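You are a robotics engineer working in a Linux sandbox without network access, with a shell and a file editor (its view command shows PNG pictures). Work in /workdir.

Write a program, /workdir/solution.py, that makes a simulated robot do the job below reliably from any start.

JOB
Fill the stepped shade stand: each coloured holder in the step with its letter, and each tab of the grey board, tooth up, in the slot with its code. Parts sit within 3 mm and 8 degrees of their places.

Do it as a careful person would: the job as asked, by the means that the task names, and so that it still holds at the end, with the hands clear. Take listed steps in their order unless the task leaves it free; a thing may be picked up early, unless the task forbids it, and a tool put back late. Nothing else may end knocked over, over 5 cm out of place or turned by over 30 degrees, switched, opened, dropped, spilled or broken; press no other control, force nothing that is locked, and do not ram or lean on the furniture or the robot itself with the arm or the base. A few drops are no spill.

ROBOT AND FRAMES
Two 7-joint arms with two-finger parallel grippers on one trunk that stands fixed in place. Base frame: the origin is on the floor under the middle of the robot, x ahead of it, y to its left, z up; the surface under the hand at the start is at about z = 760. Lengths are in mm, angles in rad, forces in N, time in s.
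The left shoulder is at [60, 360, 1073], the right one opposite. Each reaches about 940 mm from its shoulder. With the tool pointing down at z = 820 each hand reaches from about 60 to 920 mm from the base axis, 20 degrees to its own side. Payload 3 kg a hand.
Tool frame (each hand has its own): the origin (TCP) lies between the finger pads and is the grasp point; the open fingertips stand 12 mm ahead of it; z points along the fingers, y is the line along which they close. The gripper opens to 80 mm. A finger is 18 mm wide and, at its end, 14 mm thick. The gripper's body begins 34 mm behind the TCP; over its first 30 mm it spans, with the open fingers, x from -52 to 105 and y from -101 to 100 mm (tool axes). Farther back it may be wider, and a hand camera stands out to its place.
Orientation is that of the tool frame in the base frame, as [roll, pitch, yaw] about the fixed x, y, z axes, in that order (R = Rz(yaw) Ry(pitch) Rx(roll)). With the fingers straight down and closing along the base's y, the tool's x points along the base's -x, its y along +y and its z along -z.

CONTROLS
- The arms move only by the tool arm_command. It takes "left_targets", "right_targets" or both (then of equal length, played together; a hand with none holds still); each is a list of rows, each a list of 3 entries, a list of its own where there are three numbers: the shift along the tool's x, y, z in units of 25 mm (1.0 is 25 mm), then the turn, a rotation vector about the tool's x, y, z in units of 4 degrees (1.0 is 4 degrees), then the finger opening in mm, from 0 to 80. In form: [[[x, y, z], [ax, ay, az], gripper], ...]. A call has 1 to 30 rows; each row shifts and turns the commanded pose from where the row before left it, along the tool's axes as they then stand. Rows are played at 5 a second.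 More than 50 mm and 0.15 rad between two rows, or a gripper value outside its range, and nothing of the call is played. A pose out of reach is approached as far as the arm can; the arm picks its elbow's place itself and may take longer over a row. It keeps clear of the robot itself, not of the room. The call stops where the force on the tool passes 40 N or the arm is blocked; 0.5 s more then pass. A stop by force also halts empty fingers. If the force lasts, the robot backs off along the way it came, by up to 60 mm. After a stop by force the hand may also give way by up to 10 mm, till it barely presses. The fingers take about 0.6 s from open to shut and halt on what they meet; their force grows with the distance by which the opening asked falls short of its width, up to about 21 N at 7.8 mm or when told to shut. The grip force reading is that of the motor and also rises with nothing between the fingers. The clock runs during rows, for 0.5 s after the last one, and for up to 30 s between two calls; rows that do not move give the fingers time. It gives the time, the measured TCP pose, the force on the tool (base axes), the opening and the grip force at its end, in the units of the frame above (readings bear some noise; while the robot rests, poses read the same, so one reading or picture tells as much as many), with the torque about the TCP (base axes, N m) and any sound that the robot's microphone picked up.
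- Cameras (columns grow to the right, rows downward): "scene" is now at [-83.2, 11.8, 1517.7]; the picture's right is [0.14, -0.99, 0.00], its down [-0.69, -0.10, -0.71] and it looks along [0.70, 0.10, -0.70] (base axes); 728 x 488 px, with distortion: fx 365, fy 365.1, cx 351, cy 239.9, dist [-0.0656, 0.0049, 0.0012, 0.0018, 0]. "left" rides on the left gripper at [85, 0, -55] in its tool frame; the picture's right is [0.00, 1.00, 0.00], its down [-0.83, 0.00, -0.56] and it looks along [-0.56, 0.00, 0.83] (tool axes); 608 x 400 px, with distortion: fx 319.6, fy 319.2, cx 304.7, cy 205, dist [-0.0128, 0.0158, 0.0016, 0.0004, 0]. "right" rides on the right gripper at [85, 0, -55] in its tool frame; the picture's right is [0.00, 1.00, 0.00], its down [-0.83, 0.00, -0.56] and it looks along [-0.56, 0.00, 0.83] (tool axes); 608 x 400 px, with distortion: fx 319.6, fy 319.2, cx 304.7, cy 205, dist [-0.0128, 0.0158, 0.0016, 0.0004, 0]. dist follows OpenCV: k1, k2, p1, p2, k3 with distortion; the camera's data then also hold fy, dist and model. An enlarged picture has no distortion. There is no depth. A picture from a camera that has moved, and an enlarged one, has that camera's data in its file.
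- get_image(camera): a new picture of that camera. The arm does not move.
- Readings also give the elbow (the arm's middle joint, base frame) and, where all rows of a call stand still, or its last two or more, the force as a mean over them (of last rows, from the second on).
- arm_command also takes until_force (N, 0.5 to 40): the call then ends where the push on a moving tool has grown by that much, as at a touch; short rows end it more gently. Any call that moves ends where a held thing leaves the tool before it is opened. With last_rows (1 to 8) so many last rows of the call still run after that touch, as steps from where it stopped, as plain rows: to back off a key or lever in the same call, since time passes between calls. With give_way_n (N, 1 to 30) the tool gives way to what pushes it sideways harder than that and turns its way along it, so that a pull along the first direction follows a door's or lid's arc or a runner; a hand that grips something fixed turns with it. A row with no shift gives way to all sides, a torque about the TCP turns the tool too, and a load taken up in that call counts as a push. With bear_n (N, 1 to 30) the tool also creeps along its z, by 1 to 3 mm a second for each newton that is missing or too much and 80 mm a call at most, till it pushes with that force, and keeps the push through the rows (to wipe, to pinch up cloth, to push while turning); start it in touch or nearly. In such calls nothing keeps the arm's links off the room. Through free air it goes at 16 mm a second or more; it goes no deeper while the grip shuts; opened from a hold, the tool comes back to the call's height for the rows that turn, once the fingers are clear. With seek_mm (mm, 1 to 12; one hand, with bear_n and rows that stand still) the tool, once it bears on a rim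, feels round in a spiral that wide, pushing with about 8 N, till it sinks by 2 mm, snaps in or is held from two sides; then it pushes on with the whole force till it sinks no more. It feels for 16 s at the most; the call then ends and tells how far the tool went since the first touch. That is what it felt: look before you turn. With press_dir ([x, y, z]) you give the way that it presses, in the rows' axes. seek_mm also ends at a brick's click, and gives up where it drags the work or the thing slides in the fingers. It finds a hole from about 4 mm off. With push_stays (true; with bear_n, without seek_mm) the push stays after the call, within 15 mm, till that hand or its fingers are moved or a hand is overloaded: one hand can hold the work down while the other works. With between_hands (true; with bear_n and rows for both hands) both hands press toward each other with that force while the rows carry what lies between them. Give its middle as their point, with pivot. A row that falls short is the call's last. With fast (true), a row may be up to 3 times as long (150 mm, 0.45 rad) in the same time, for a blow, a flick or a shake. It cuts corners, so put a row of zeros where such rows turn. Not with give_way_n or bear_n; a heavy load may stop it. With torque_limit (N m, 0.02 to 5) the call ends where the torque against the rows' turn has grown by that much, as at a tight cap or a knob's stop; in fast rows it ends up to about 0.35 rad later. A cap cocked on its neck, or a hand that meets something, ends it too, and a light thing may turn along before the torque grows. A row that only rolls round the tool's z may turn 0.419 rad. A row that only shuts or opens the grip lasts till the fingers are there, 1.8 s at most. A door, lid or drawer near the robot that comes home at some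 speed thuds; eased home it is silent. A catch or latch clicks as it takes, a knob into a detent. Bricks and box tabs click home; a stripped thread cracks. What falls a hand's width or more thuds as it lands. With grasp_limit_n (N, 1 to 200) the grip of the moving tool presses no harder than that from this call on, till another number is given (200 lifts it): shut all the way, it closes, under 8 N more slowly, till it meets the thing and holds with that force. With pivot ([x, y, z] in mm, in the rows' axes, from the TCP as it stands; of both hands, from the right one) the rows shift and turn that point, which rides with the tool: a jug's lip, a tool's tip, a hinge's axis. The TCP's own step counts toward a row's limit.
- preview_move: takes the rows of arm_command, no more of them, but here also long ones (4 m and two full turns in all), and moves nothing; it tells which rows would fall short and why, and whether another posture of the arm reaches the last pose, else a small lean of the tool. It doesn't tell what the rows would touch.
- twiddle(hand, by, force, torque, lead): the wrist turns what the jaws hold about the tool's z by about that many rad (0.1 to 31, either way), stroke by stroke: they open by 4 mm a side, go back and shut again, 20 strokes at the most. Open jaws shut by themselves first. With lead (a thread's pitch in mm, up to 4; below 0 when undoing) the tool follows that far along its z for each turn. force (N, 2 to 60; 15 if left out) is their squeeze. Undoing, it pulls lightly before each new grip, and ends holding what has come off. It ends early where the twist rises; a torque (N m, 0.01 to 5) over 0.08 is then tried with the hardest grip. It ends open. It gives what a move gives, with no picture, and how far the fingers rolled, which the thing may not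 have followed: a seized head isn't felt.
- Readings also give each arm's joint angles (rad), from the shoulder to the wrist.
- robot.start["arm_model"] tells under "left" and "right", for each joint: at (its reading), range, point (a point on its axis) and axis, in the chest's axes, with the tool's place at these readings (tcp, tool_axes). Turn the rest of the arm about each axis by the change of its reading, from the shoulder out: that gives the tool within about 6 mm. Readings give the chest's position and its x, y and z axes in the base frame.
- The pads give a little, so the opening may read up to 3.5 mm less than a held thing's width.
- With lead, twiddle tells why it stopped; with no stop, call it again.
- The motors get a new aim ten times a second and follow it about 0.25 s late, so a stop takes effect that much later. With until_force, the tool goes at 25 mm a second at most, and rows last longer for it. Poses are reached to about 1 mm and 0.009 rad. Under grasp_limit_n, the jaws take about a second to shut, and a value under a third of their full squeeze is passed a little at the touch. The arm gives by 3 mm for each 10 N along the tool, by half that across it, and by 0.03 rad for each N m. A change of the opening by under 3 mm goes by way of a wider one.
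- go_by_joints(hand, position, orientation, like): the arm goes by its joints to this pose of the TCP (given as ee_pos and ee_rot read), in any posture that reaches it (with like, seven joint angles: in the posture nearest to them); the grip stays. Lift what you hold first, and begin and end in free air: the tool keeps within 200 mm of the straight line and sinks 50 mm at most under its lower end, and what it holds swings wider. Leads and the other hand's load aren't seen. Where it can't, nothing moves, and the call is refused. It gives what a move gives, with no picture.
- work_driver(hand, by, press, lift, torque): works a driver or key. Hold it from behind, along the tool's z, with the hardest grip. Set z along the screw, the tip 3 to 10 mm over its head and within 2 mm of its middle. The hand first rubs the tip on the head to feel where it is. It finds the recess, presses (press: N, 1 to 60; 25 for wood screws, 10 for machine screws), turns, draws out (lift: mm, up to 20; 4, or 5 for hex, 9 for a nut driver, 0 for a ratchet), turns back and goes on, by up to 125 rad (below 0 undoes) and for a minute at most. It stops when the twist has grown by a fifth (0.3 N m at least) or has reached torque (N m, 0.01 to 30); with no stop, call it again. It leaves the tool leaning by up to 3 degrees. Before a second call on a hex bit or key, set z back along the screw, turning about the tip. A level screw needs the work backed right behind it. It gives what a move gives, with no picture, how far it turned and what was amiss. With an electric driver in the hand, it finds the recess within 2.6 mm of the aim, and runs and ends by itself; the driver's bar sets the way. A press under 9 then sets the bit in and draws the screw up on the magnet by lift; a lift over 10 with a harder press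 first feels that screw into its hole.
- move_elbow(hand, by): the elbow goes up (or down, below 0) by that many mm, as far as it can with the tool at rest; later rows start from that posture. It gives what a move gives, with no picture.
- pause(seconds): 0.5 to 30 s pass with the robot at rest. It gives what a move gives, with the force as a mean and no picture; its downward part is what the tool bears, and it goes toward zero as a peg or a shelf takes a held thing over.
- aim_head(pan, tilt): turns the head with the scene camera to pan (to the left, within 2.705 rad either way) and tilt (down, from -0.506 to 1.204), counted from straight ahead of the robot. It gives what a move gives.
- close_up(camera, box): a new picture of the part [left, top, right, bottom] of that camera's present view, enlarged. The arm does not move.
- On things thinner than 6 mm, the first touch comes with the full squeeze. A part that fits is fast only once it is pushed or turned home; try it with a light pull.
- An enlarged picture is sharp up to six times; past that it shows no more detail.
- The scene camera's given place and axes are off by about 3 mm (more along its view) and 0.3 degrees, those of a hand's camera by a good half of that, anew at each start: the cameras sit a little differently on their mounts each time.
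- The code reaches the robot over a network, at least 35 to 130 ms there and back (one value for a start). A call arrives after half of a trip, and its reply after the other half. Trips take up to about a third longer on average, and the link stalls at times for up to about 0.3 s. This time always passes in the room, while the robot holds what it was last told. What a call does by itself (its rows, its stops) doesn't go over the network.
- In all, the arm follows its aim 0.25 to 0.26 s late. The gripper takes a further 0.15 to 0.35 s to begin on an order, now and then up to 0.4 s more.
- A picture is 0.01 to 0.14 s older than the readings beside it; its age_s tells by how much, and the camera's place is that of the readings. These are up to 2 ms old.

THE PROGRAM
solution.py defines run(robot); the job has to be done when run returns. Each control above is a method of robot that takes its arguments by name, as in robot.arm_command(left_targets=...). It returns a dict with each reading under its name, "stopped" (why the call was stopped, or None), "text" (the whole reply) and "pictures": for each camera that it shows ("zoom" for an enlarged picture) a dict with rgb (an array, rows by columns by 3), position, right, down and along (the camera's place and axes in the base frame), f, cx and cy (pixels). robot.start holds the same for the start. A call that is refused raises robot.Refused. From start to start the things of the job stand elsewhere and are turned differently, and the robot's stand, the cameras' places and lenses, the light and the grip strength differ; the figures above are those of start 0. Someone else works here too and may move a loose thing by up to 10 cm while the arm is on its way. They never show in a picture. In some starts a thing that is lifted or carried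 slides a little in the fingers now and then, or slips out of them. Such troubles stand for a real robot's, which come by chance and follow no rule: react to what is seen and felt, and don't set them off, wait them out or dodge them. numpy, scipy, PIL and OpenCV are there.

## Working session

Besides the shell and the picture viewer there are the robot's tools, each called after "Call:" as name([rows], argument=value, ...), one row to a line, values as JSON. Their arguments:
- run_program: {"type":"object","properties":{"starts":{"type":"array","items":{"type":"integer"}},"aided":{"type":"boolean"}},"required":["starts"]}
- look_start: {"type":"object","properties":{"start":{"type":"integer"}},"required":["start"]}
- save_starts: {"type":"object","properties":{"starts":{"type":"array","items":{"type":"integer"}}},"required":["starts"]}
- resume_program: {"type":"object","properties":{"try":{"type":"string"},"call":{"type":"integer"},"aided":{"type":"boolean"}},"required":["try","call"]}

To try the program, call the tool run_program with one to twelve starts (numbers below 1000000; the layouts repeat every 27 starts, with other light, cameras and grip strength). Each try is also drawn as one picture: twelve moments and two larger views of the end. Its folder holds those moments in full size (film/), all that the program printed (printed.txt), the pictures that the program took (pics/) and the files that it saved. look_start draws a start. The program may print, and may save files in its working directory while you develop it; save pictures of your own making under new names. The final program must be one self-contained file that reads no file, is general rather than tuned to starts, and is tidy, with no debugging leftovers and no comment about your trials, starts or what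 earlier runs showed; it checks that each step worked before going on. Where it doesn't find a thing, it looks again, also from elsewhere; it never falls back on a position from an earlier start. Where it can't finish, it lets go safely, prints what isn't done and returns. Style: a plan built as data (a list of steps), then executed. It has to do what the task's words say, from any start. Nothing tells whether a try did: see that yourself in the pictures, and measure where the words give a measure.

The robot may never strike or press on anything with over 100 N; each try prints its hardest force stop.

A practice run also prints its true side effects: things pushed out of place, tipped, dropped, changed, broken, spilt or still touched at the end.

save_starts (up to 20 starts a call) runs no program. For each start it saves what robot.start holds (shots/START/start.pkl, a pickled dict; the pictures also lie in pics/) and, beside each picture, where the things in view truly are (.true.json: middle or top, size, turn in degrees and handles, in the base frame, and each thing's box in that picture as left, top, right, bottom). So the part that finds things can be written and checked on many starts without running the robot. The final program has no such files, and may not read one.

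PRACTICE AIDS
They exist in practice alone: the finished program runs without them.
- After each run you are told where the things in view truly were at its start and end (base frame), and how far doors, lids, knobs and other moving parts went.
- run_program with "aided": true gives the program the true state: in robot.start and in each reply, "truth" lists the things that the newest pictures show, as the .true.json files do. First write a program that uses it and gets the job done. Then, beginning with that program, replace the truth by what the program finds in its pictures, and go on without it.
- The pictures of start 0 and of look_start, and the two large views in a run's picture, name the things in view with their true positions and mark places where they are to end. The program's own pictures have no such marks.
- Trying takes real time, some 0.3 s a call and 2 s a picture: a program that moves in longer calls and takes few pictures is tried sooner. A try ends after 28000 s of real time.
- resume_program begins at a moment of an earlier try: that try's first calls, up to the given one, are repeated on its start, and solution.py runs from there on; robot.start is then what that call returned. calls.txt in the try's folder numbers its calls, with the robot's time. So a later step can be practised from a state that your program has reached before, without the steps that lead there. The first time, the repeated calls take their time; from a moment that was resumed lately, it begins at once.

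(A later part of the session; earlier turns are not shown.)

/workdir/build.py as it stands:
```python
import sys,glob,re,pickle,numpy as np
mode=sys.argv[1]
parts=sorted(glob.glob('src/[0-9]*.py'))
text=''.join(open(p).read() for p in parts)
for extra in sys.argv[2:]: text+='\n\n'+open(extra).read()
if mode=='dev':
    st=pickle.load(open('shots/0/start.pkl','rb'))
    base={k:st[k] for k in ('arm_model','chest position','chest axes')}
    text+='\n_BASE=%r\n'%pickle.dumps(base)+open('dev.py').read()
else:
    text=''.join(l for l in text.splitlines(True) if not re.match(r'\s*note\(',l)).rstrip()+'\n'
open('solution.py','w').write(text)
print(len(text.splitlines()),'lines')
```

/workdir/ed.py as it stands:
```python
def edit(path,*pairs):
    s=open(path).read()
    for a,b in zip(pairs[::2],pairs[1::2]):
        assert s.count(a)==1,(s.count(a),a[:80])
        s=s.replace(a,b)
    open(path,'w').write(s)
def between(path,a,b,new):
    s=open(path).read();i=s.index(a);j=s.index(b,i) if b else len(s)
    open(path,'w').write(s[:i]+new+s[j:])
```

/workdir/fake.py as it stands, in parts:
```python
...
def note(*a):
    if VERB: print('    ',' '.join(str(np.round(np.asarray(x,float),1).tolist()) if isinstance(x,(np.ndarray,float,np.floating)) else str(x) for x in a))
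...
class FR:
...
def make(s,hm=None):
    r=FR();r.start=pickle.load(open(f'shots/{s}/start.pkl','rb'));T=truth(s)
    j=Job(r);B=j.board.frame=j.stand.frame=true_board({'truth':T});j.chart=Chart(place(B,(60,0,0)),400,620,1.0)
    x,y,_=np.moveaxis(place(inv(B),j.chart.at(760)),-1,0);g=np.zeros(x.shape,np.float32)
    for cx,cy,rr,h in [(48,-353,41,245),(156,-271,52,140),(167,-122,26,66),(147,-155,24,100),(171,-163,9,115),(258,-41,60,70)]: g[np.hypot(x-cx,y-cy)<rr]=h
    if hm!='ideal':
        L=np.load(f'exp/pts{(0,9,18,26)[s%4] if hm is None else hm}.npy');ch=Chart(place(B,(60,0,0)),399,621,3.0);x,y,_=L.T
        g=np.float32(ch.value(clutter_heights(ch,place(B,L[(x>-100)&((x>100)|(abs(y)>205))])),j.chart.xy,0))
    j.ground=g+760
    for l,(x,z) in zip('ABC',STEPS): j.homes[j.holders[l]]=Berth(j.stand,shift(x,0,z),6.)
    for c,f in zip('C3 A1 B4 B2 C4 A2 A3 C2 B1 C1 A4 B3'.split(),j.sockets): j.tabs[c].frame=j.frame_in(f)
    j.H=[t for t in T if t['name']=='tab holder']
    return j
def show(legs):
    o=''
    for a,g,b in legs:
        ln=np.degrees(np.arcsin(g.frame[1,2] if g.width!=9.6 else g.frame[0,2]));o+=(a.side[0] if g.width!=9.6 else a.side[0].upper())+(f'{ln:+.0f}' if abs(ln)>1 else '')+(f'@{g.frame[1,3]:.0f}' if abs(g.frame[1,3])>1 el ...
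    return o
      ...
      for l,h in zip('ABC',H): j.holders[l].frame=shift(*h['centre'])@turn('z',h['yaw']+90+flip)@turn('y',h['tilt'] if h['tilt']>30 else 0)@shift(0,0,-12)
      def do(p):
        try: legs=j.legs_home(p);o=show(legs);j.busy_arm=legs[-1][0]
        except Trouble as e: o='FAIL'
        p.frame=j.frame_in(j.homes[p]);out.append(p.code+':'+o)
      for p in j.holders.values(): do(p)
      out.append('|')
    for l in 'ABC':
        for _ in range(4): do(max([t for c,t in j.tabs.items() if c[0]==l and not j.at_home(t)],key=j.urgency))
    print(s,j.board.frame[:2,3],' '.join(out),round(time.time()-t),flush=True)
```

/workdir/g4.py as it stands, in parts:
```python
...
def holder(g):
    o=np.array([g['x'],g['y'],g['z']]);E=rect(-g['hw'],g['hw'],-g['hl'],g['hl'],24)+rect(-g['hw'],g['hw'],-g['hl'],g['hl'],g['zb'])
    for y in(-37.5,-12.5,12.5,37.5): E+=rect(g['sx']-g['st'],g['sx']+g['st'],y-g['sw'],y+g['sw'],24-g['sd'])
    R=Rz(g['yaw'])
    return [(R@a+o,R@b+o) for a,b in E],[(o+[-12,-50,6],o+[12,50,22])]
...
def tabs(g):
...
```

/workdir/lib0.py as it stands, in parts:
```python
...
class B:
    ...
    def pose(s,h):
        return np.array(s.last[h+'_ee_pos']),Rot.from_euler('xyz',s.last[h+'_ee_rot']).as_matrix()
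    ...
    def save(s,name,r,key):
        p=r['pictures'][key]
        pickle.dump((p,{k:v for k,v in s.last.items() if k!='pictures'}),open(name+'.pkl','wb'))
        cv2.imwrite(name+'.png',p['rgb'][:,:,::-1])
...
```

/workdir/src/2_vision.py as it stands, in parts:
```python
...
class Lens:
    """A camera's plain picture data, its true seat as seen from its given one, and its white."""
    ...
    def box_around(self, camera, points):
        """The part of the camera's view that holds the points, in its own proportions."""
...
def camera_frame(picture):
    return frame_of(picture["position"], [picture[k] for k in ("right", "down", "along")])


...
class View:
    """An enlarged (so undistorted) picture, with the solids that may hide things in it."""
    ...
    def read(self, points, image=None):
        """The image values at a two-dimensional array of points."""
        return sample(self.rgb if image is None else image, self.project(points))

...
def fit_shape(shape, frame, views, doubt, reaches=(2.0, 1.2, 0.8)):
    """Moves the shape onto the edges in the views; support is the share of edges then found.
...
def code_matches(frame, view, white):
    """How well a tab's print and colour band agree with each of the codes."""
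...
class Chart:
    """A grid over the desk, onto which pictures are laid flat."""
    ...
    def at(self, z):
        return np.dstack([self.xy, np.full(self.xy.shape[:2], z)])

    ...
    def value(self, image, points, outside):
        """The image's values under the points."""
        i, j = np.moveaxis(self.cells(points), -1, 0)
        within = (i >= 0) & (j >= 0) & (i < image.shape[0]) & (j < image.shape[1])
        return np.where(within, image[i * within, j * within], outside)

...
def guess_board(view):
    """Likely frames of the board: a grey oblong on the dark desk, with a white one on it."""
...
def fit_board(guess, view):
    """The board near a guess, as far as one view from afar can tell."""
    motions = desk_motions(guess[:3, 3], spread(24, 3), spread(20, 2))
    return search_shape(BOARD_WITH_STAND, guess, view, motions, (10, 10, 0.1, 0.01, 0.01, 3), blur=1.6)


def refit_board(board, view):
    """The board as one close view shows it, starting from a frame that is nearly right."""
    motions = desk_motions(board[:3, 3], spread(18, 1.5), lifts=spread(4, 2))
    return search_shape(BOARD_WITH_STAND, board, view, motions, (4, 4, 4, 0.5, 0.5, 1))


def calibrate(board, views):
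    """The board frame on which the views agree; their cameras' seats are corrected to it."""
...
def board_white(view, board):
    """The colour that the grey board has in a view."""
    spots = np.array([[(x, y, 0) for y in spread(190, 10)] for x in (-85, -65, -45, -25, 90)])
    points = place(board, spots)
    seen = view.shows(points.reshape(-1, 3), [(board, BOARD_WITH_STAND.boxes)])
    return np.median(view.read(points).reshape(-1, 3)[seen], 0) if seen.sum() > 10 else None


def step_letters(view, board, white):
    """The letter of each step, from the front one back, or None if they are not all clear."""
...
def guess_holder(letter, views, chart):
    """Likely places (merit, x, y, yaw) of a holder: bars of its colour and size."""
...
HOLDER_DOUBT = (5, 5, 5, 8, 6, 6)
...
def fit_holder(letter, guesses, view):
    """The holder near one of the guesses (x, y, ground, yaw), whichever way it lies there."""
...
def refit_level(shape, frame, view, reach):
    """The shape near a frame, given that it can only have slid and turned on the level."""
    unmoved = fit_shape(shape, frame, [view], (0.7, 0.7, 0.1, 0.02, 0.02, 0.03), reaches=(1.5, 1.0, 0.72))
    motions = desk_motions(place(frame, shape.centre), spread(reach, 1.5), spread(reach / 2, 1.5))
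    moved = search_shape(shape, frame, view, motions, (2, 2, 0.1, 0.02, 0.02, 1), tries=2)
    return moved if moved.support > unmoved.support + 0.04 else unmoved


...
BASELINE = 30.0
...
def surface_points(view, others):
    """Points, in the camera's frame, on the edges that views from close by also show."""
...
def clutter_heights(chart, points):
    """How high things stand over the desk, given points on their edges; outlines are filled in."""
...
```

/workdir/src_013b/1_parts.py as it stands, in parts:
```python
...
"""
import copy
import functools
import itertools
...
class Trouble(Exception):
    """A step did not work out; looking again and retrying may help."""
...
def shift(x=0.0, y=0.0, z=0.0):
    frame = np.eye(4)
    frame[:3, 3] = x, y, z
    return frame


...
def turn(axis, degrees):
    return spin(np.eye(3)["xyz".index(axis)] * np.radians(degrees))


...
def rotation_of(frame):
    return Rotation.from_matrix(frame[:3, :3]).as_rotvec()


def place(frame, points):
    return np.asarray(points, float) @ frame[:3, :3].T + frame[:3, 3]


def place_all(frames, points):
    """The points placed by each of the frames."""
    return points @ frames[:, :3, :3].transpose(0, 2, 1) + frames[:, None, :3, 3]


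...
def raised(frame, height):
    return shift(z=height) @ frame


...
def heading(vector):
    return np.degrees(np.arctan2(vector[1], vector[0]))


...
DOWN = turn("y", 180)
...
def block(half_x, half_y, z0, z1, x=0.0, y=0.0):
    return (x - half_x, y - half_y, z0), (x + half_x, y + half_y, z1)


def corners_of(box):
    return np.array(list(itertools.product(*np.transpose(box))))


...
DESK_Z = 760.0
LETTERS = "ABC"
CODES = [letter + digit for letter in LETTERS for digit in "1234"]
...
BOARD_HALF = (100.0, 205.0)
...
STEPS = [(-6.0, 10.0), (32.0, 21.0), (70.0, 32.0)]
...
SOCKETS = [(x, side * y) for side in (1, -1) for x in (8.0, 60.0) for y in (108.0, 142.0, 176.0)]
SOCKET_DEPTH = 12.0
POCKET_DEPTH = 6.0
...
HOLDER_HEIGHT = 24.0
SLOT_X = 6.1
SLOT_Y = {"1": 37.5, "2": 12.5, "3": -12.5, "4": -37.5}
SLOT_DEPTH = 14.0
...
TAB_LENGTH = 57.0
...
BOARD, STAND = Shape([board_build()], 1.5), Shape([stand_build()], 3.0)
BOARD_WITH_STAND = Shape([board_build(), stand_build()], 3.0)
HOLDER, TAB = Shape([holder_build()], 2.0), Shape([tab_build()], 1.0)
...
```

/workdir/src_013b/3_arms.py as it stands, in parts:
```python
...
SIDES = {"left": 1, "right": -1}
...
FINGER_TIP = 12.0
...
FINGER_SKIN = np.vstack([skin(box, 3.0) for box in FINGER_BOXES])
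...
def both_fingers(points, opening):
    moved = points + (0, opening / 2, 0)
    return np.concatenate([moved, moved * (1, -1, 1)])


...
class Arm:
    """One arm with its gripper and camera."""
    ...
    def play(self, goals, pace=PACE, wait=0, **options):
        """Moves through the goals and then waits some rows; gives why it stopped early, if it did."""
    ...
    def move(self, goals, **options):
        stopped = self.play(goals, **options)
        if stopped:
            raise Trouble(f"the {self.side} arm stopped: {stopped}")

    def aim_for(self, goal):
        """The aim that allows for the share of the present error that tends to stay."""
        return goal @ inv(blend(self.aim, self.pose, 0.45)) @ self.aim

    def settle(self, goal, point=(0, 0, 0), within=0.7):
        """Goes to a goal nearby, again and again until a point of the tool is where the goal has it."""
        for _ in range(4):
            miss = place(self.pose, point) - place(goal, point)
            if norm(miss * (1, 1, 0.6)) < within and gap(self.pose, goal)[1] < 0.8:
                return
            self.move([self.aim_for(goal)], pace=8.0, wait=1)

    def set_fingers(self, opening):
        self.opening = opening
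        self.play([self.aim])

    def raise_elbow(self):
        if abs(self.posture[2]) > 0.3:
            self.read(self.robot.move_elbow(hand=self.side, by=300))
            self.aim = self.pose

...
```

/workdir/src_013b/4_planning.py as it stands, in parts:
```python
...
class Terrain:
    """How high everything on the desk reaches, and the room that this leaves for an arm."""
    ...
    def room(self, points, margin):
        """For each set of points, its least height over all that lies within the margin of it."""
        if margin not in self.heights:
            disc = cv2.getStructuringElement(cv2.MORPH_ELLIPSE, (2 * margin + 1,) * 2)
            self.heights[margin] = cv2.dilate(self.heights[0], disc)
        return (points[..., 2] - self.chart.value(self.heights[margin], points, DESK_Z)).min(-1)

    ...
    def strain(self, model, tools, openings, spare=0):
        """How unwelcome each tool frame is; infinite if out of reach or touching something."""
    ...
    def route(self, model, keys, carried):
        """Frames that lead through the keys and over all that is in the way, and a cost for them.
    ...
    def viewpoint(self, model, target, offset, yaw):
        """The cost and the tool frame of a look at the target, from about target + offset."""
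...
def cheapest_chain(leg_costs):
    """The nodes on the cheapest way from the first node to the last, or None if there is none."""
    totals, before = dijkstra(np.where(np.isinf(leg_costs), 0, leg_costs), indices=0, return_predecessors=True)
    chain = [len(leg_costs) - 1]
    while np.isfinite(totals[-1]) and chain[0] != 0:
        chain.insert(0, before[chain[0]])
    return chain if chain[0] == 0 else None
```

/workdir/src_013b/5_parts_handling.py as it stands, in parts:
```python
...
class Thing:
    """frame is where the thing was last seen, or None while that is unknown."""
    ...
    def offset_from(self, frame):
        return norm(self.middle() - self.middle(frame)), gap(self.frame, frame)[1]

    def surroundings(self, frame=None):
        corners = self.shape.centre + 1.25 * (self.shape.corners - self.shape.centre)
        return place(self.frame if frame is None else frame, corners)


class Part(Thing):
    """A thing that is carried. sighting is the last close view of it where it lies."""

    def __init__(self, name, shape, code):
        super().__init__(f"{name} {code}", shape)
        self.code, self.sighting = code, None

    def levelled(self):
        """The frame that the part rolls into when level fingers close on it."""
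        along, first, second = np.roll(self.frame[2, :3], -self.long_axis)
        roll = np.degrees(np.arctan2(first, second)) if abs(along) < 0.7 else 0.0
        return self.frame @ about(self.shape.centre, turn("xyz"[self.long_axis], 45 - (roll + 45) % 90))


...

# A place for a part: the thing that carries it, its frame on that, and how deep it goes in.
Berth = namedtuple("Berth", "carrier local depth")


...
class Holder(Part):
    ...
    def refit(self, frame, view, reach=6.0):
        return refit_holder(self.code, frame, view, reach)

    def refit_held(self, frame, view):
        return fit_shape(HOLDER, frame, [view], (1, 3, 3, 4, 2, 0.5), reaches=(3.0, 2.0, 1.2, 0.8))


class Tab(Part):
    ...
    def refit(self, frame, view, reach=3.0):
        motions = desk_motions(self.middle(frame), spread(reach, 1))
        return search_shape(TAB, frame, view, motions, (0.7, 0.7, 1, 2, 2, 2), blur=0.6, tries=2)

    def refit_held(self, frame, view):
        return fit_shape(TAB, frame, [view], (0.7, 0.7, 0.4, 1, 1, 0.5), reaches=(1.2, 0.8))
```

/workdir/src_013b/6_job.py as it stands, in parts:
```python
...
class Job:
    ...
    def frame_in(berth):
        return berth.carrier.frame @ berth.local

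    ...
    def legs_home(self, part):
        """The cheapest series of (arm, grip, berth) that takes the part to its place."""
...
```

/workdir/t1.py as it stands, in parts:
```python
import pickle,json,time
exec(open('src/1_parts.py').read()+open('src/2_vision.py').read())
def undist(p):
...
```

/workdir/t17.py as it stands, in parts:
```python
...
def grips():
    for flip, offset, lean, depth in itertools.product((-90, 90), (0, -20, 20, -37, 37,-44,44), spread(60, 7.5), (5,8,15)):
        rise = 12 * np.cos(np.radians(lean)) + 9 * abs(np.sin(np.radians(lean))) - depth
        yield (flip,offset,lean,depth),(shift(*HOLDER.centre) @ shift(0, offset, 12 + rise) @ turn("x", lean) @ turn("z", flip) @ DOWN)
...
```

```bash
cd /workdir && python3 - <<'E'
from ed import *
edit('src/1_parts.py','import copy\n','import contextlib\nimport copy\n')
edit('src/5_parts_handling.py','''    """A thing that is carried. sighting is the last close view of it where it lies."""
''','''    """A thing that is carried. berth is what it sits in; sighting is the last close view of it."""
''','''        self.code, self.sighting = code, None
''','''        self.code, self.berth, self.sighting, self.mishaps = code, None, None, 0
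''','''# A place for a part: the thing that carries it, its frame on that, and how deep it goes in.
Berth = namedtuple("Berth", "carrier local depth")
''','''
class Berth:
    """A place for a part: the thing that carries it, its frame on that, and how deep it goes in."""

    def __init__(self, carrier, local, depth):
        self.carrier, self.local, self.depth = carrier, local, depth

    @property
    def frame(self):
        return self.carrier.frame @ self.local
''')
open('src/6_job.py','w').write('''# ---------------------------------------------------------------------------- what is where

class Desk:
    """What is known of the desk and the things on it."""

    def __init__(self):
        self.board, self.stand = Thing("the board", BOARD), Thing("the stand", STAND)
        self.holders = {letter: Holder(letter) for letter in LETTERS}
        self.tabs = {code: Tab(code) for code in CODES}
        self.parts = [*self.holders.values(), *self.tabs.values()]
        self.sockets = [Berth(self.board, shift(x, y), SOCKET_DEPTH) for x, y in SOCKETS]
        self.homes = {}
        for (letter, digit), tab in self.tabs.items():
            floor = shift(SLOT_X, SLOT_Y[digit], HOLDER_HEIGHT - SLOT_DEPTH)
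            self.homes[tab] = Berth(self.holders[letter], floor, SLOT_DEPTH)
        self.chart = self.ground = None
        self.scans = []

    def on_board(self, points):
        return place(self.board.frame, points)

    def solids(self, without=None):
        return [(thing.frame, thing.shape.boxes) for thing in [self.board, self.stand, *self.parts]
                if thing.frame is not None and thing is not without]

    def terrain(self, without=None):
        return Terrain(self.chart, self.ground, self.board.frame, self.solids(without))

    def draw_map(self):
        """Works out from the scans how high the clutter beside and behind the board stands."""
        points = np.vstack([place(view.frame, cloud) for view, cloud in self.scans])
        x, y, _ = place(inv(self.board.frame), points).T
        around = (x > -BOARD_HALF[0]) & ((x > BOARD_HALF[0]) | (abs(y) > BOARD_HALF[1]))
        chart = Chart(self.chart.xy.mean((0, 1)), 399, 621, 3.0)
        heights = clutter_heights(chart, points[around])
        self.ground = np.float32(DESK_Z + chart.value(heights, self.chart.xy, 0))
        note("map", np.save("heights.npy", heights))

    def at_home(self, part):
        return part.berth is not None and part.berth is self.homes[part]

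    def waiting_tabs(self, letters=LETTERS):
        return [tab for code, tab in self.tabs.items() if code[0] in letters and not self.at_home(tab)]

    def free_sockets(self):
        return [socket for socket in self.sockets if all(tab.berth is not socket for tab in self.parts)]

    def note_place(self, part, frame):
        """Notes where a part has been seen, and what it sits in there."""
        part.frame, part.berth = frame, None
        for berth in [self.homes[part]] + (self.free_sockets() if isinstance(part, Tab) else []):
            if berth.carrier.frame is not None and np.less(part.offset_from(berth.frame), part.tolerance).all():
                part.frame, part.berth = berth.frame, berth

    def relocate(self, thing, motion):
        """Notes that a thing has moved; the parts that sit in it have gone along."""
        thing.frame = motion @ thing.frame
        for part in self.parts:
            if part.berth and part.berth.carrier is thing:
                self.relocate(part, motion)

    @contextlib.contextmanager
    def supposing(self, berths):
        """Within the block, the given parts sit in the given berths."""
        truth = {part: (part.frame, part.berth) for part in berths}
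        try:
            for part, berth in berths.items():
                part.frame, part.berth = berth.frame, berth
            yield
        finally:
            for part in berths:
                part.frame, part.berth = truth[part]

    def stops_for(self, part):
        """Free places where the part can be put down, to be taken up again in another way."""
        if isinstance(part, Tab):
            return self.free_sockets()
        rests = [(12, np.eye(4)), (50, turn("x", 90)), (50, turn("x", -90))]
        frames = [shift(-52 if y else -70, y, height) @ turn("z", yaw) @ rest @ shift(*-HOLDER.centre)
                  for y in (0, -135, 135) for yaw in range(0, 360, 45) for height, rest in rests]
        terrain = self.terrain(part)
        return [Berth(self.board, frame, 0.0) for frame in frames
                if terrain.room(place(self.board.frame @ frame, HOLDER.skin), 6) > -1
                and place(frame, HOLDER.corners)[:, 0].min() > -BOARD_HALF[0] - 4]


# ---------------------------------------------------------------------------- moving and looking

class Lookout(Desk):
    """The robot at the desk: it moves one arm at a time through free air, and looks at things."""

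    def __init__(self, robot):
        super().__init__()
        self.robot = robot
        self.arms = [Arm(robot, side) for side in SIDES]
        self.scene_lens = Lens(robot.start["pictures"]["scene"])
        self.scene_camera = camera_frame(robot.start["pictures"]["scene"])
        self.busy_arm = self.held = self.grip = None

    @staticmethod
    def parking_place(arm):
        side = SIDES[arm.side]
        return shift(385, 450 * side, 940) @ turn("z", -45 * side) @ DOWN

    def travel(self, arm, goal, opening=None):
        """Takes an arm through free air to the goal; the other arm makes way first."""
        if self.busy_arm not in (None, arm):
            self.park()
        self.busy_arm = arm
        arm.raise_elbow()
        opening = arm.width if opening is None else opening
        carried = np.vstack([both_fingers(FINGER_SKIN, width) for width in (arm.width, opening)])
        if self.held:
            carried = np.vstack([carried, place(inv(self.grip.frame), self.held.shape.skin)])
        terrain = self.terrain(self.held)
        routes = [terrain.route(arm.model, [arm.aim, goal], carried)]
        for x, y in [(-60, 60)] if self.held else [(-190, 140), (-60, 60)]:
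            if min(cost for _, cost in routes) > 90:
                hub = self.on_board((x, y * SIDES[arm.side], 0))
                hub[2] = max(DESK_Z + 130, min(arm.aim[2, 3], goal[2, 3]))
                turning = [shift(*hub - frame[:3, 3]) @ frame for frame in (arm.aim, goal)]
                routes.append(terrain.route(arm.model, [arm.aim, *turning, goal], carried))
                note("detour", np.array([cost for _, cost in routes]))
        if not self.held:
            arm.opening = opening
        arm.move(min(routes, key=lambda route: route[1] + 2 * len(route[0]))[0], wait=1)

    def park(self):
        if self.busy_arm:
            self.travel(self.busy_arm, self.parking_place(self.busy_arm))
            self.busy_arm = None

    def overview(self, points=None):
        """A picture from the head, enlarged around the points if any are given."""
        self.park()
        box = self.scene_lens.box_around(self.scene_camera, points)
        picture = self.robot.close_up(camera="scene", box=box)["pictures"]["zoom"]
        return View(picture, self.scene_lens, camera_frame(picture))

    def desk_overview(self):
        return self.overview(self.on_board(corners_of(block(200, 400, 0, 200, 50))))

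    def watch(self, target, offsets, points=None, arms=None, yaw=-45, subject=None):
        """A picture of the target from a hand's camera, taken from about one of the offsets."""
        terrain = self.terrain(subject)
        choices = []
        for arm, offset in itertools.product([self.busy_arm] if self.held else arms or self.arms, offsets):
            offset = self.board.frame[:3, :3] @ offset
            cost, tool = terrain.viewpoint(arm.model, target, offset, yaw * SIDES[arm.side])
            choices.append((cost + 3 * (arm is not self.busy_arm), arm, tool))
        cost, arm, tool = min(choices, key=lambda choice: choice[0])
        if tool is None:
            raise Trouble("no hand can get to look there")
        note("watch", arm.side, target, cost, tool[:3, 3], heading(tool[:, 1]) - 90, np.degrees(np.arccos(-tool[2, 2])))
        self.travel(arm, tool, opening=80.0)
        return arm.look(points)

    def watch_from(self, arm, look, points=None):
        target, eye = np.multiply(look[:2], (1, SIDES[arm.side], 1))
        return self.watch(self.on_board(target), [eye - target], points, [arm], look[2])

    def scan(self, view):
        """Measures the depths in the view just taken, by two more pictures from close by."""
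        arm, terrain, others = self.busy_arm, self.terrain(), []
        middle = arm.aim
        for axis in view.frame[:3, :2].T:
            tools = np.array([shift(*step * axis) @ middle for step in (BASELINE, -BASELINE)])
            costs = terrain.strain(arm.model, tools, (80, 80), spare=4) - tools[:, 2, 3] / BASELINE
            if np.isinf(costs).all():
                return
            arm.move([tools[costs.argmin()]], wait=1)
            others.append(arm.look())
        self.scans.append((view, surface_points(view, others)))

    def for_seeing(self, thing, view):
        """The view, told which other things may hide the thing."""
        view = copy.copy(view)
        view.solids = view.solids + self.solids(thing)
        return view

    def check_carrier(self, thing, view, reach=3.0):
        """Brings the board, or the stand with its holders, up to date; tells if the view shows it."""
        fit = refit_level(thing.shape, thing.frame, self.for_seeing(thing, view), reach)
        note("carrier", thing, fit.support, thing.middle(fit.frame) - thing.middle(), heading((inv(thing.frame) @ fit.frame)[:, 0]))
        if fit.support > 0.55:
            self.relocate(thing if thing is self.board else self.stand, fit.frame @ inv(thing.frame))
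        return fit.support > 0.55

    def search_carriers(self):
        """Finds the board and the stand anew, after one of them was not where it had been."""
        for eye in ((-90, 0, 260), (-120, 90, 240), (-120, -90, 240)):
            view = self.watch(self.stand.middle(), [eye])
            if all([self.check_carrier(thing, view, reach=15) for thing in (self.stand, self.board)]):
                return
        raise Trouble("the stand is nowhere to be seen")

    def inspect(self, part):
        """Has a close look at a part where it is thought to be, and finds it anew if it is not there."""
        if part.frame is not None:
            view = self.watch(part.middle(), part.viewing_offsets, part.surroundings(), subject=part)
            if isinstance(part, Holder) and self.at_home(part):
                self.check_carrier(self.stand, view, reach=6)
            part.sighting = self.for_seeing(part, view)
            fit = part.refit(part.frame, part.sighting)
            note("inspect", part, fit.support, part.middle(fit.frame) - part.middle(), np.degrees(rotation_of(inv(part.frame) @ fit.frame)))
            if fit.support > part.least_support:
                return self.note_place(part, fit.frame)
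        last, part.frame, part.berth = part.frame, None, None
        search = self.search_holder if isinstance(part, Holder) else self.search_tab
        self.note_place(part, search(part, last))

    def search_views(self):
        """Ever new sets of pictures of the desk, first from the head and then from the hands."""
        if all(self.holders[letter].berth is None for letter in LETTERS):
            yield [view for view, _ in self.scans]
        yield [self.desk_overview()]
        for arm in self.arms:
            yield [self.watch_from(arm, look) for look in SURVEY[1:]]

    def resting_guesses(self, view, x, y, yaw):
        """Where a holder may rest that a view shows at (x, y), taken to lie on the desk."""
        guesses = [(x, y, DESK_Z + 3, yaw)]
        for _, z in STEPS:
            ground = self.stand.frame[2, 3] + z + 3
            spot = view.eye + ((x, y, DESK_Z + 18) - view.eye) * (1 - (ground - DESK_Z) / (view.eye[2] - DESK_Z - 18))
            if norm((spot - self.stand.middle())[:2]) < 85:
                guesses.append((*spot[:2], ground, yaw))
        return guesses

    def search_holder(self, holder, last):
        chart = Chart(self.on_board((50, 0, 0)), 220, 460, 3.0)
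        hints = [] if last is None else [(1, *holder.middle(last)[:2], heading(last[:, 0]))]
        spotted = (guess for views in self.search_views() for guess in guess_holder(holder.code, views, chart))
        for merit, x, y, yaw in itertools.islice(itertools.chain(hints, spotted), 6):
            spot = np.array([x, y, DESK_Z + 18])
            note("guess", holder, merit, spot)
            for eye in ((-60, 0, 190), (-30, 110, 170), (-30, -110, 170)):
                try:
                    view = self.watch(spot, [eye], spot + corners_of(block(70, 70, 0, 0)))
                except Trouble:
                    continue
                closer = guess_holder(holder.code, [view], Chart(spot, 130, 130, 3.0))
                if not closer:
                    break
                holder.sighting = self.for_seeing(holder, view)
                guesses = self.resting_guesses(view, *closer[0][1:]) + [(x, y, DESK_Z + 3, yaw)]
                fit = fit_holder(holder.code, guesses, holder.sighting)
                note("search", holder, fit.support, holder.middle(fit.frame), np.degrees(rotation_of(fit.frame)))
                if fit.support > holder.least_support:
                    return fit.frame
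        raise Trouble(f"{holder} is nowhere to be seen")

    def search_tab(self, tab, last):
        raise Trouble(f"{tab} is nowhere to be seen")


# ---------------------------------------------------------------------------- handling

HOVER = 45.0

# Where a part is tried, one after another, relative to where its berth is seen.
NUDGES = [(0, 0), (0, 0), (1.5, 0), (-1.5, 0), (0, 1.8), (0, -1.8), (3, 0), (-3, 0), (0, 3.6), (0, -3.6)]

Leg = namedtuple("Leg", "arm grip berth")


class Handler(Lookout):
    """Takes parts up and puts them down."""

    def legs_to(self, part, goal):
        """The cheapest series of legs that takes the part to the berth; empty if there is none."""
        terrain = self.terrain(part)
        frames, _, taking, leaving, dislike = map(np.array, zip(*part.grips))
        dislike = 6 + np.concatenate([dislike + 0.5 * (arm is not self.busy_arm) for arm in self.arms])

        def strains(frame, openings):
            return np.concatenate([terrain.strain(arm.model, frame @ frames, openings) for arm in self.arms])

        berths = [goal]
        departures = [strains(part.levelled(), taking) + dislike]
        arrivals = [strains(raised(goal.frame, part.drop), leaving)]
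        if np.isinf(departures[0]).all() or np.isinf(arrivals[0]).all():
            return []
        if np.isinf(departures[0] + arrivals[0]).all():
            berths = self.stops_for(part) + berths
            at_stops = [strains(stop.frame, taking) for stop in berths[:-1]]
            departures, arrivals = departures + [strain + dislike for strain in at_stops], at_stops + arrivals
        costs = np.array(departures)[:, None] + np.array(arrivals)[None]
        chain = cheapest_chain(np.pad(costs.min(2), ((0, 1), (1, 0)), constant_values=np.inf))
        choices = [divmod(costs[a, b - 1].argmin(), len(frames)) for a, b in zip(chain, chain[1:])]
        return [Leg(self.arms[arm], part.grips[grip], berths[b - 1]) for (arm, grip), b in zip(choices, chain[1:])]

    def holds(self, arm):
        return -0.5 - 0.3 * min(self.grip.width, 10) < arm.width - self.grip.width < 1.5

    def check_hold(self, arm):
        if not self.holds(arm):
            raise Trouble(f"{self.held} is not properly between the fingers")

    def confirm(self, part, view):
        """Whether the view from over a part shows it where it was; its frame is made more exact."""
        if isinstance(part, Tab) and part.berth:
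            return self.check_carrier(part.berth.carrier, view)
        view = self.for_seeing(part, view)
        fit = part.refit(part.frame, view, reach=3)
        note("hover", part, fit.support, part.middle(fit.frame) - part.middle(), np.degrees(rotation_of(inv(part.frame) @ fit.frame)))
        if fit.support < 0.5 or np.greater(part.offset_from(fit.frame), (5, 9)).any():
            return False
        part.frame = fit_shape(part.shape, fit.frame, [view, part.sighting], HOLDER_DOUBT).frame
        note("both", part, part.middle(), np.degrees(rotation_of(part.frame)))
        return True

    def pick(self, arm, part, grip):
        """Takes the part up; tells whether it was still there."""
        self.travel(arm, raised(part.levelled() @ grip.frame, HOVER), grip.taking)
        if not self.confirm(part, arm.look(part.surroundings(margin=15))):
            return False
        tool = part.levelled() @ grip.frame
        arm.move([arm.aim_for(tool)], pace=5, until_force=6)
        arm.settle(tool, within=1.0)
        arm.set_fingers(0.0)
        x, _, z = place(inv(tool), arm.pose[:3, 3])
        self.held, self.grip, part.berth = part, grip._replace(frame=grip.frame @ shift(x, 0, z)), None
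        note("gripped", part, arm.width, x, z, arm.force)
        self.check_hold(arm)
        arm.move([raised(arm.aim, height) for height in (4, 9, 16, 28, HOVER)])
        self.check_hold(arm)
        return True

    def line_up(self, arm, berth):
        """Goes over the berth and sees how the part sits in the fingers; tells if the berth is there."""
        part = self.held
        self.travel(arm, raised(berth.frame @ self.grip.frame, berth.depth + 10))
        self.check_hold(arm)
        part.frame = arm.pose @ inv(self.grip.frame)
        view = arm.look(np.vstack([part.surroundings(), part.surroundings(raised(part.frame, -30))]))
        fit = part.refit_held(part.frame, self.for_seeing(part, view))
        note("held", part, arm.width, fit.support, part.middle(fit.frame) - part.middle(), np.degrees(rotation_of(inv(part.frame) @ fit.frame)))
        if fit.support > 0.5:
            part.frame = fit.frame
            self.grip = self.grip._replace(frame=inv(fit.frame) @ arm.pose)
        return not berth.depth or self.check_carrier(berth.carrier, view)

    def enter(self, arm, berth, nudge):
        """Lowers the part into the berth; tells if it went in, and lifts it off the rim if not."""
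        part = self.held
        goal = berth.frame @ shift(*nudge) @ self.grip.frame
        fingers = place(goal, both_fingers(FINGER_SKIN, self.grip.leaving))
        drop = max(part.drop if berth.depth else 1.0, 2.0 - self.terrain(part).room(fingers, 1))
        above = max(berth.depth, drop) + 2.5
        arm.settle(raised(goal, above), inv(self.grip.frame)[:3, 3])
        note("settled", drop, (arm.pose @ inv(self.grip.frame) - raised(berth.frame, above))[:3, 3])
        stopped = arm.play([raised(arm.aim, drop - (arm.pose - goal)[2, 3])], pace=2.5, until_force=4)
        note("entered", bool(stopped), (arm.pose @ inv(self.grip.frame) - berth.frame)[:3, 3], arm.force, arm.width)
        self.check_hold(arm)
        if stopped and berth.depth and (arm.pose - goal)[2, 3] > max(drop + 1, berth.depth - 1.5):
            arm.move([raised(arm.aim, 8)])
            return False
        return True

    def put(self, arm, berth):
        part = self.held
        for nudge in NUDGES:
            if not self.line_up(arm, berth):
                self.search_carriers()
            elif self.enter(arm, berth, nudge):
                self.let_go(arm)
                part.frame, part.berth = berth.frame, berth
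                return
        raise Trouble(f"{part} does not go in")

    def let_go(self, arm):
        part, self.held = self.held, None
        part.frame = arm.pose @ inv(self.grip.frame)
        arm.set_fingers(max(self.grip.leaving, arm.width + 5))
        arm.move([raised(arm.aim, height) for height in (5, 12, 25, HOVER)])

    def carry(self, part, leg):
        """Takes the part along one leg; if that fails, it is put back where it came from."""
        origin = part.berth or Berth(self.board, inv(self.board.frame) @ part.frame, 0.0)
        note("leg", part, leg.arm.side, leg.grip.frame[:3, 3], leg.grip.frame[:3, 2], leg.grip.width, leg.berth.local[:3, 3])
        try:
            if self.pick(leg.arm, part, leg.grip):
                self.put(leg.arm, leg.berth)
        except Trouble as trouble:
            print(f"{part}: {trouble}")
            note("TROUBLE", part, trouble)
            part.mishaps += 1
            self.back_out(leg.arm, origin)
        self.inspect(part)

    def back_out(self, arm, origin):
        """Frees the hand after something went wrong."""
        if self.held and self.holds(arm):
            with contextlib.suppress(Trouble):
                return self.put(arm, origin)
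        if self.held:
            if arm.width > 1.5:
                arm.play([raised(arm.aim, DESK_Z + FINGER_TIP - arm.pose[2, 3])], pace=5, until_force=3)
            self.let_go(arm)
        else:
            arm.move([raised(arm.aim, HOVER)])

    def bring(self, part, berth):
        """Takes a part to a berth, in as many legs as that needs, and sees that it is there."""
        if part.frame is None:
            self.inspect(part)
        for _ in range(5):
            if part.berth is berth:
                return
            legs = self.legs_to(part, berth)
            if not legs:
                part.mishaps += 1
                raise Trouble(f"no hand has room to take {part} to its place")
            self.carry(part, legs[0])
        if part.berth is not berth:
            raise Trouble(f"{part} does not stay in its place")


# ---------------------------------------------------------------------------- the job

UNMAPPED_HEIGHT = 240.0

# Looks in the board's frame, for the left arm and mirrored for the right: (target, eye, tool yaw).
SURVEY = [((0, 380, 60), (-230, 520, 330), -30), ((50, 250, 70), (-230, 250, 330), 0),
          ((80, 270, 80), (-40, 110, 340), 40), ((120, 270, 60), (120, 110, 340), 60),
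          ((160, 90, 40), (130, 270, 340), -80)]
CALIBRATION = [((32, 0, 22), (150, 30, 230), -165), ((32, 0, 22), (32, 10, 260), -100),
               ((32, 0, 22), (10, 120, 230), -80), ((32, 0, 22), (-90, 0, 230), 0)]


class Job(Handler):
    """The steps that get the job done."""

    def clear_view(self):
        """Takes both arms to the side, keeping their height until they are off the desk."""
        for arm in self.arms:
            goal = self.parking_place(arm)
            arm.move([raised(goal, max(0.0, arm.pose[2, 3] - goal[2, 3])), goal])

    def find_board(self):
        for guess in guess_board(self.overview()):
            view = self.overview(place(guess, 1.3 * BOARD_WITH_STAND.corners))
            fit = fit_board(guess, view)
            if fit.support > 0.5:
                self.board.frame = self.stand.frame = fit.frame
                self.scene_lens.white = board_white(view, fit.frame)
                self.chart = Chart(self.on_board((60, 0, 0)), 400, 620, 1.0)
                over_desk = place(inv(fit.frame), self.chart.at(DESK_Z))[..., 0] > -BOARD_HALF[0] - 30
                self.ground = np.float32(DESK_Z + over_desk * UNMAPPED_HEIGHT)
                return
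        raise Trouble("the stand is not in view")

    def map_desk(self):
        for arm, look in itertools.product(self.arms, SURVEY):
            self.scan(self.watch_from(arm, look))
        if len(self.scans) < 2 * len(SURVEY) - 1:
            raise Trouble("the desk has not been seen well enough")
        from_afar = self.board.frame
        fit = max((refit_board(from_afar, view) for view, _ in self.scans[2::5]), key=lambda fit: fit.support)
        note("near", fit.support, (fit.frame - from_afar)[:3, 3])
        if fit.support > 0.5:
            self.board.frame = self.stand.frame = fit.frame
            self.scene_lens.seat = inv(self.scene_camera) @ fit.frame @ inv(from_afar) @ self.scene_camera
        self.draw_map()

    def calibrate_cameras(self):
        stand = self.on_board(corners_of(block(62, 120, 20, 20, 32)))
        views = [self.watch_from(arm, look, stand) for arm in self.arms[::-1] for look in CALIBRATION]
        board = self.board.frame = self.stand.frame = calibrate(self.board.frame, views)
        for view in views:
            view.lens.white = board_white(view, board)
        letters = step_letters(views[-1], board, views[-1].lens.white)
        if letters is None:
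            raise Trouble("the letters of the steps are not clear")
        for letter, (x, z) in zip(letters, STEPS):
            self.homes[self.holders[letter]] = Berth(self.stand, shift(x, 0, z), POCKET_DEPTH)
        note("board", board[:3, 3], heading(board[:, 0]), letters)
        self.draw_map()

    def read_tabs(self):
        frames, matches = np.array([socket.frame for socket in self.sockets]), []
        for group in np.split(frames, 2):
            points = place_all(group, corners_of(block(8, 10, 0, TAB_LENGTH))).reshape(-1, 3)
            view = self.watch(points.mean(0), [(-150, 0, 160), (150, 0, 160)], points)
            matches += [code_matches(frame, view, view.lens.white) for frame in group]
        matches = np.array(matches)
        sockets, codes = linear_sum_assignment(-matches)
        note("codes", [CODES[k] for k in codes], matches[sockets, codes], (matches.argmax(1) == codes).all())
        if matches[sockets, codes].min() < 0.4:
            raise Trouble("the codes of the tabs are not clear")
        for socket, code in zip(self.sockets, codes):
            self.note_place(self.tabs[CODES[code]], socket.frame)

    def find_holder(self, letter):
        self.inspect(self.holders[letter])

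    def seat_holder(self, letter):
        self.bring(self.holders[letter], self.homes[self.holders[letter]])

    def urgency(self, tab):
        """Tabs that are held by their edges go first, while the slots beside theirs are empty."""
        legs = [] if tab.frame is None else self.legs_to(tab, self.homes[tab])
        if not legs:
            return (-tab.mishaps - 1,)
        return -tab.mishaps, -len(legs), legs[-1].grip.width, legs[0].arm is self.busy_arm

    def insert_tab(self, letter):
        """Puts one more tab into the holder."""
        if self.at_home(self.holders[letter]) and self.waiting_tabs(letter):
            tab = max(self.waiting_tabs(letter), key=self.urgency)
            self.bring(tab, self.homes[tab])

    def has_way_home(self, tab, socket):
        """Whether the tab can be fetched from the socket once the rows before its own are full."""
        earlier = {other: self.homes[other] for other in self.waiting_tabs(LETTERS[:LETTERS.index(tab.code[0])])
                   if self.at_home(self.holders[other.code[0]])}
        with self.supposing({**earlier, tab: socket}):
            return bool(self.legs_to(tab, self.homes[tab]))

    def free_tabs(self):
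        """Moves each tab that full rows would box in to a socket that stays within reach."""
        for tab in self.waiting_tabs():
            if tab.berth and self.at_home(self.holders[tab.code[0]]) and not self.has_way_home(tab, tab.berth):
                for socket in sorted(self.free_sockets(), key=lambda socket: socket.local[0, 3]):
                    if len(self.legs_to(tab, socket)) == 1 and self.has_way_home(tab, socket):
                        self.bring(tab, socket)
                        break


Step = namedtuple("Step", "title action arguments needed")


def filling(letter):
    return [Step(f"put a tab into holder {letter}", Job.insert_tab, (letter,), False) for _ in SLOT_Y]


PLAN = [
    Step("clear the view", Job.clear_view, (), True),
    Step("find the stand", Job.find_board, (), True),
    Step("map the desk", Job.map_desk, (), True),
    Step("calibrate the hand cameras", Job.calibrate_cameras, (), True),
    Step("read the tabs", Job.read_tabs, (), True),
    *[Step(f"find holder {letter}", Job.find_holder, (letter,), False) for letter in LETTERS],
    *[Step(f"seat holder {letter}", Job.seat_holder, (letter,), False) for letter in LETTERS],
    *filling("A"),
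    Step("free the tabs that would be boxed in", Job.free_tabs, (), False),
    *filling("B"),
    *filling("C"),
    Step("clear the hands", Job.park, (), False),
]
ATTEMPTS = 3


def attempt(job, step):
    for _ in range(ATTEMPTS):
        try:
            step.action(job, *step.arguments)
            return True
        except (Trouble, job.robot.Refused) as trouble:
            print(f"{step.title}: {trouble}")
            note("TROUBLE", step.title, trouble)
    return False


def run(robot):
    job = Job(robot)
    for step in PLAN:
        note("STEP", step.title)
        if not attempt(job, step) and step.needed:
            break
    undone = [part.name for part in job.parts if not job.at_home(part)]
    print("Not in place: " + ", ".join(undone) if undone else "All holders and tabs are in their places.")
''')
edit('src/4_planning.py','or None if there is none."""','or none if there is no way."""','return chain if chain[0] == 0 else None','return chain if chain[0] == 0 else []')
edit('src/5_parts_handling.py','''    def surroundings(self, frame=None):
        corners = self.shape.centre + 1.25 * (self.shape.corners - self.shape.centre)
''','''    def surroundings(self, frame=None, margin=0):
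        outward = self.shape.corners - self.shape.centre
        corners = self.shape.centre + 1.25 * outward + margin * np.sign(outward)
''')
edit('fake.py',"j.tabs[c].frame=j.frame_in(f)","j.note_place(j.tabs[c],f.frame)",
"""        try: legs=j.legs_home(p);o=show(legs);j.busy_arm=legs[-1][0]
        except Trouble as e: o='FAIL'
        p.frame=j.frame_in(j.homes[p]);out.append(p.code+':'+o)
      for p in j.holders.values(): do(p)""","""        legs=j.legs_to(p,b or j.homes[p]) if not (os.environ.get('TABS') and isinstance(p,Holder)) else [];o=show(legs) or 'FAIL'
        if legs: j.busy_arm=legs[-1][0]
        j.note_place(p,(b or j.homes[p]).frame);out.append(p.code+':'+o+(str(b.local[:2,3]) if b else ''))
      j.bring=do
      for p in j.holders.values(): do(p)""","def do(p):","def do(p,b=None):",
"key=j.urgency))\n","key=j.urgency))\n        if l=='A': j.free_tabs()\n")
E
export OMP_NUM_THREADS=1; time TABS=1 python3 fake.py 0 1 2 3 4 5 7 8 13 15 18 20 | cut -d'|' -f3
```

```text
 A4:R+8 A3:r+8 A1:l A2:l B3:L+8 B1:l B2:l-8 B4:l C1:L-15 C2:l+15 C3:l-8 C4:l 13
 A4:L+23 A1:l A2:l A3:r C1:R[  8. 142.] B3:R B1:r B4:r B2:l-8 C1:l C3:l-8 C4:l C2:r 17
 A4:R+8 A3:r+8 A1:l A2:l B3:R+8 B1:r B2:l-8 B4:l C3:l-8 C4:l-15 C2:r+8 C1:FAIL 18
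 A4:R+8 A1:r A3:r+8 A2:l B3:R+8 B1:r B2:l-8 B4:l C3:l-8 C4:l C2:r C1:FAIL 18
 A4:R+8 A3:r+8 A1:l A2:l B3:R+8 B1:r B2:l-8 B4:l C3:l-15 C4:l-23 C2:r C1:FAIL 18
 A4:R+15 A1:l A2:l A3:l+7 C1:L+15[  8. 142.] B3:R+23 B1:l-8 B2:l-8 B4:l C1:l C2:l-15 C3:l-8 C4:l-8 15
 A4:R+8 A3:r+8 A1:l-8 A2:l-8 C1:R+8[  8. 142.] B2:R+15 B4:R+15 B1:r B3:R+8r C1:r+15 C2:r+15 C4:l-15R+15 C3:l-8r+15 29
 A4:R+8 A1:r A2:r A3:r+8 B3:R+8 B1:r B4:r B2:l-8 C1:R-15 C2:r C4:r+15 C3:l-8 17
 A4:R+15 A3:r A1:l A2:l C1:L+15[  8. 142.] B3:R+15 B1:l-8 B2:l-8 B4:l C1:l C2:l+7 C3:l-8 C4:l 16
 A4:R+8 A3:r+8 A1:l A2:l C1:R+8[   8. -108.] B3:R+15 B1:L+15 B2:l-8 B4:l C3:l-15 C4:l-23 C1:r+8L+22 C2:l-22 22
 A4:R+8 A3:r+8 A1:l A2:l C1:L+8[  8. 142.] B3:R+8 B1:l-8 B2:l-8 B4:l C1:l C3:l-8 C2:l-15 C4:l 16
 A4:R+8 A3:r+8 A1:l-8 A2:l-8 C1:R+8[  8. 142.] B2:R+15 B4:R+15 B1:r B3:R+8r C1:r+15 C2:r+15 C4:l-15R+15 C3:l-8r+15 26
real	4m2.388s
user	3m55.469s
sys	0m2.878s
```

```bash
cd /workdir && export OMP_NUM_THREADS=1 && cat > t33.py <<'E'
exec(open('fake.py').read().split("if __name__=='__main__':\n  for s")[0])
for s in (2,3,4):
    j=make(s)
    for p in list(j.holders.values())+[j.tabs['A'+d] for d in '1234']: j.note_place(p,j.homes[p].frame)
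    tab=j.tabs['C1']
    print(s,'home now',show(j.legs_to(tab,j.homes[tab])))
    for so in j.free_sockets(): print(so.local[:2,3],show(j.legs_to(tab,so)),j.has_way_home(tab,so))
    for p in [j.tabs['B'+d] for d in '1234']: j.note_place(p,j.homes[p].frame)
    T=j.terrain(tab)
    for a in j.arms:
        fr=np.array([g.frame for g in tab.grips]);st=T.strain(a.model,raised(j.homes[tab].frame,2.5)@fr,[g.leaving for g in tab.grips])
        print(a.side,[show([(a,g,0)]) for g,x in zip(tab.grips,st) if x<99])
E
python3 t33.py
```

```text
2 home now R+8
[  8. 142.] R+15 True
[ 60. 176.] L+15 True
[   8. -108.] R True
[  60. -142.] R+8 False
left ['L+30', 'l-23', 'l-23', 'L+23', 'l-15', 'l-15', 'L+15', 'l-8', 'l-8', 'L+8', 'l', 'l', 'L', 'l+7', 'l+7', 'L-7', 'l+15', 'l+15', 'l-30', 'l-30', 'L+30', 'l-22', 'l-22', 'L+22', 'l-15', 'l-15', 'L+15', 'l-7', 'l-7', 'L+7', 'L', 'L-8']
right ['R+30', 'R+23', 'R+15', 'R+8', 'r+15', 'r+15', 'r+22', 'r+22', 'r+30', 'r+30', 'R+30', 'R+22', 'R+15', 'R+7', 'r+8', 'r+8', 'r+15', 'r+15', 'r+23', 'r+23', 'r+30', 'r+30']
3 home now R
[  8. 142.] R True
[ 60. 176.] L True
[   8. -108.] R True
[  60. -142.] R+8 False
left ['L+30', 'l-23', 'l-23', 'L+23', 'l-15', 'l-15', 'L+15', 'l-8', 'l-8', 'L+8', 'l', 'l', 'L', 'l+7', 'l+7', 'L-7', 'l+15', 'l+15', 'L-15', 'l+22', 'l+22', 'l+30', 'l+30', 'l-30', 'l-30', 'L+30', 'l-22', 'l-22', 'L+22', 'l-15', 'l-15', 'L+15', 'l-7', 'l-7', 'L+7', 'L', 'L-8', 'L-15']
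right ['R+30', 'R+23', 'R+15', 'R+8', 'R', 'R-7', 'r+15', 'r+15', 'r+22', 'r+22', 'r+30', 'r+30', 'R+30', 'R+22', 'r-15', 'r-15', 'R+15', 'r-7', 'r-7', 'R+7', 'r', 'r', 'R', 'r+8', 'r+8', 'R-8', 'r+15', 'r+15', 'r+23', 'r+23', 'r+30', 'r+30']
4 home now R+8
[  8. 142.] R+8 True
[ 60. 176.] R+23 True
[   8. -108.] R+8 True
[  60. -142.] R+8 False
left ['L+30', 'l-23', 'l-23', 'L+23', 'l-15', 'l-15', 'L+15', 'l-8', 'l-8', 'L+8', 'l', 'l', 'L', 'l-30', 'l-30', 'L+30', 'l-22', 'l-22', 'L+22', 'l-15', 'l-15', 'L+15', 'l-7', 'l-7', 'L+7', 'L']
right ['R+30', 'R+23', 'R+15', 'R+8', 'R', 'r+7', 'r+7', 'r+15', 'r+15', 'r+22', 'r+22', 'r+30', 'r+30', 'R+30', 'R+22', 'R+15', 'R+7', 'r', 'r', 'R', 'r+8', 'r+8', 'r+15', 'r+15', 'r+23', 'r+23', 'r+30', 'r+30']
```

```bash
cd /workdir && export OMP_NUM_THREADS=1 && python3 - <<'E'
from ed import *
edit('src/6_job.py','''        return -tab.mishaps, -len(legs), legs[-1].grip.width, legs[0].arm is self.busy_arm
''','''        first, last = legs[0], legs[-1]
        return -tab.mishaps, last.grip.width, first.grip.width, -len(legs), first.arm is self.busy_arm
''','while the slots beside theirs are empty."""','while there is room beside them."""')
E
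TABS=1 python3 fake.py 2 3 4 7 12 25 | cut -d'|' -f3; python3 build.py dev
```

```text
 A4:R+8 A3:r+8 A1:l A2:l B3:R+8 B1:r B2:l-8 B4:l C1:R-15r+8 C2:r+8 C3:l-8 C4:l-8 14
 A4:R+8 A1:r A3:r+8 A2:l B3:R+8 B1:r B2:l-8 B4:l C1:R-15r C2:r C3:l-8 C4:l 17
 A4:R+8 A3:r+8 A1:l A2:l B3:R+8 B1:r B2:l-8 B4:l C1:R-15r+8 C2:r C3:r-7 C4:r+22 13
 A4:R+8 A3:r+8 A1:l-8 A2:l-8 C1:R+8[  8. 142.] B2:R+15 B4:R+15 B3:R+15r+15 B1:r C1:r+15 C4:l-15R+15 C2:r+15 C3:l-8r+15 17
 A4:R+8 A3:r+8 A1:l A2:l B3:R+8 B1:r B2:l-8 B4:l C1:R-15r C2:r C3:r-7 C4:r+22 15
 A4:L+15 A1:l A2:l A3:r C1:R[  8. 142.] B3:R B1:r B2:l-8 B4:l C1:l C3:l-8 C4:l C2:r 19
1814 lines
```

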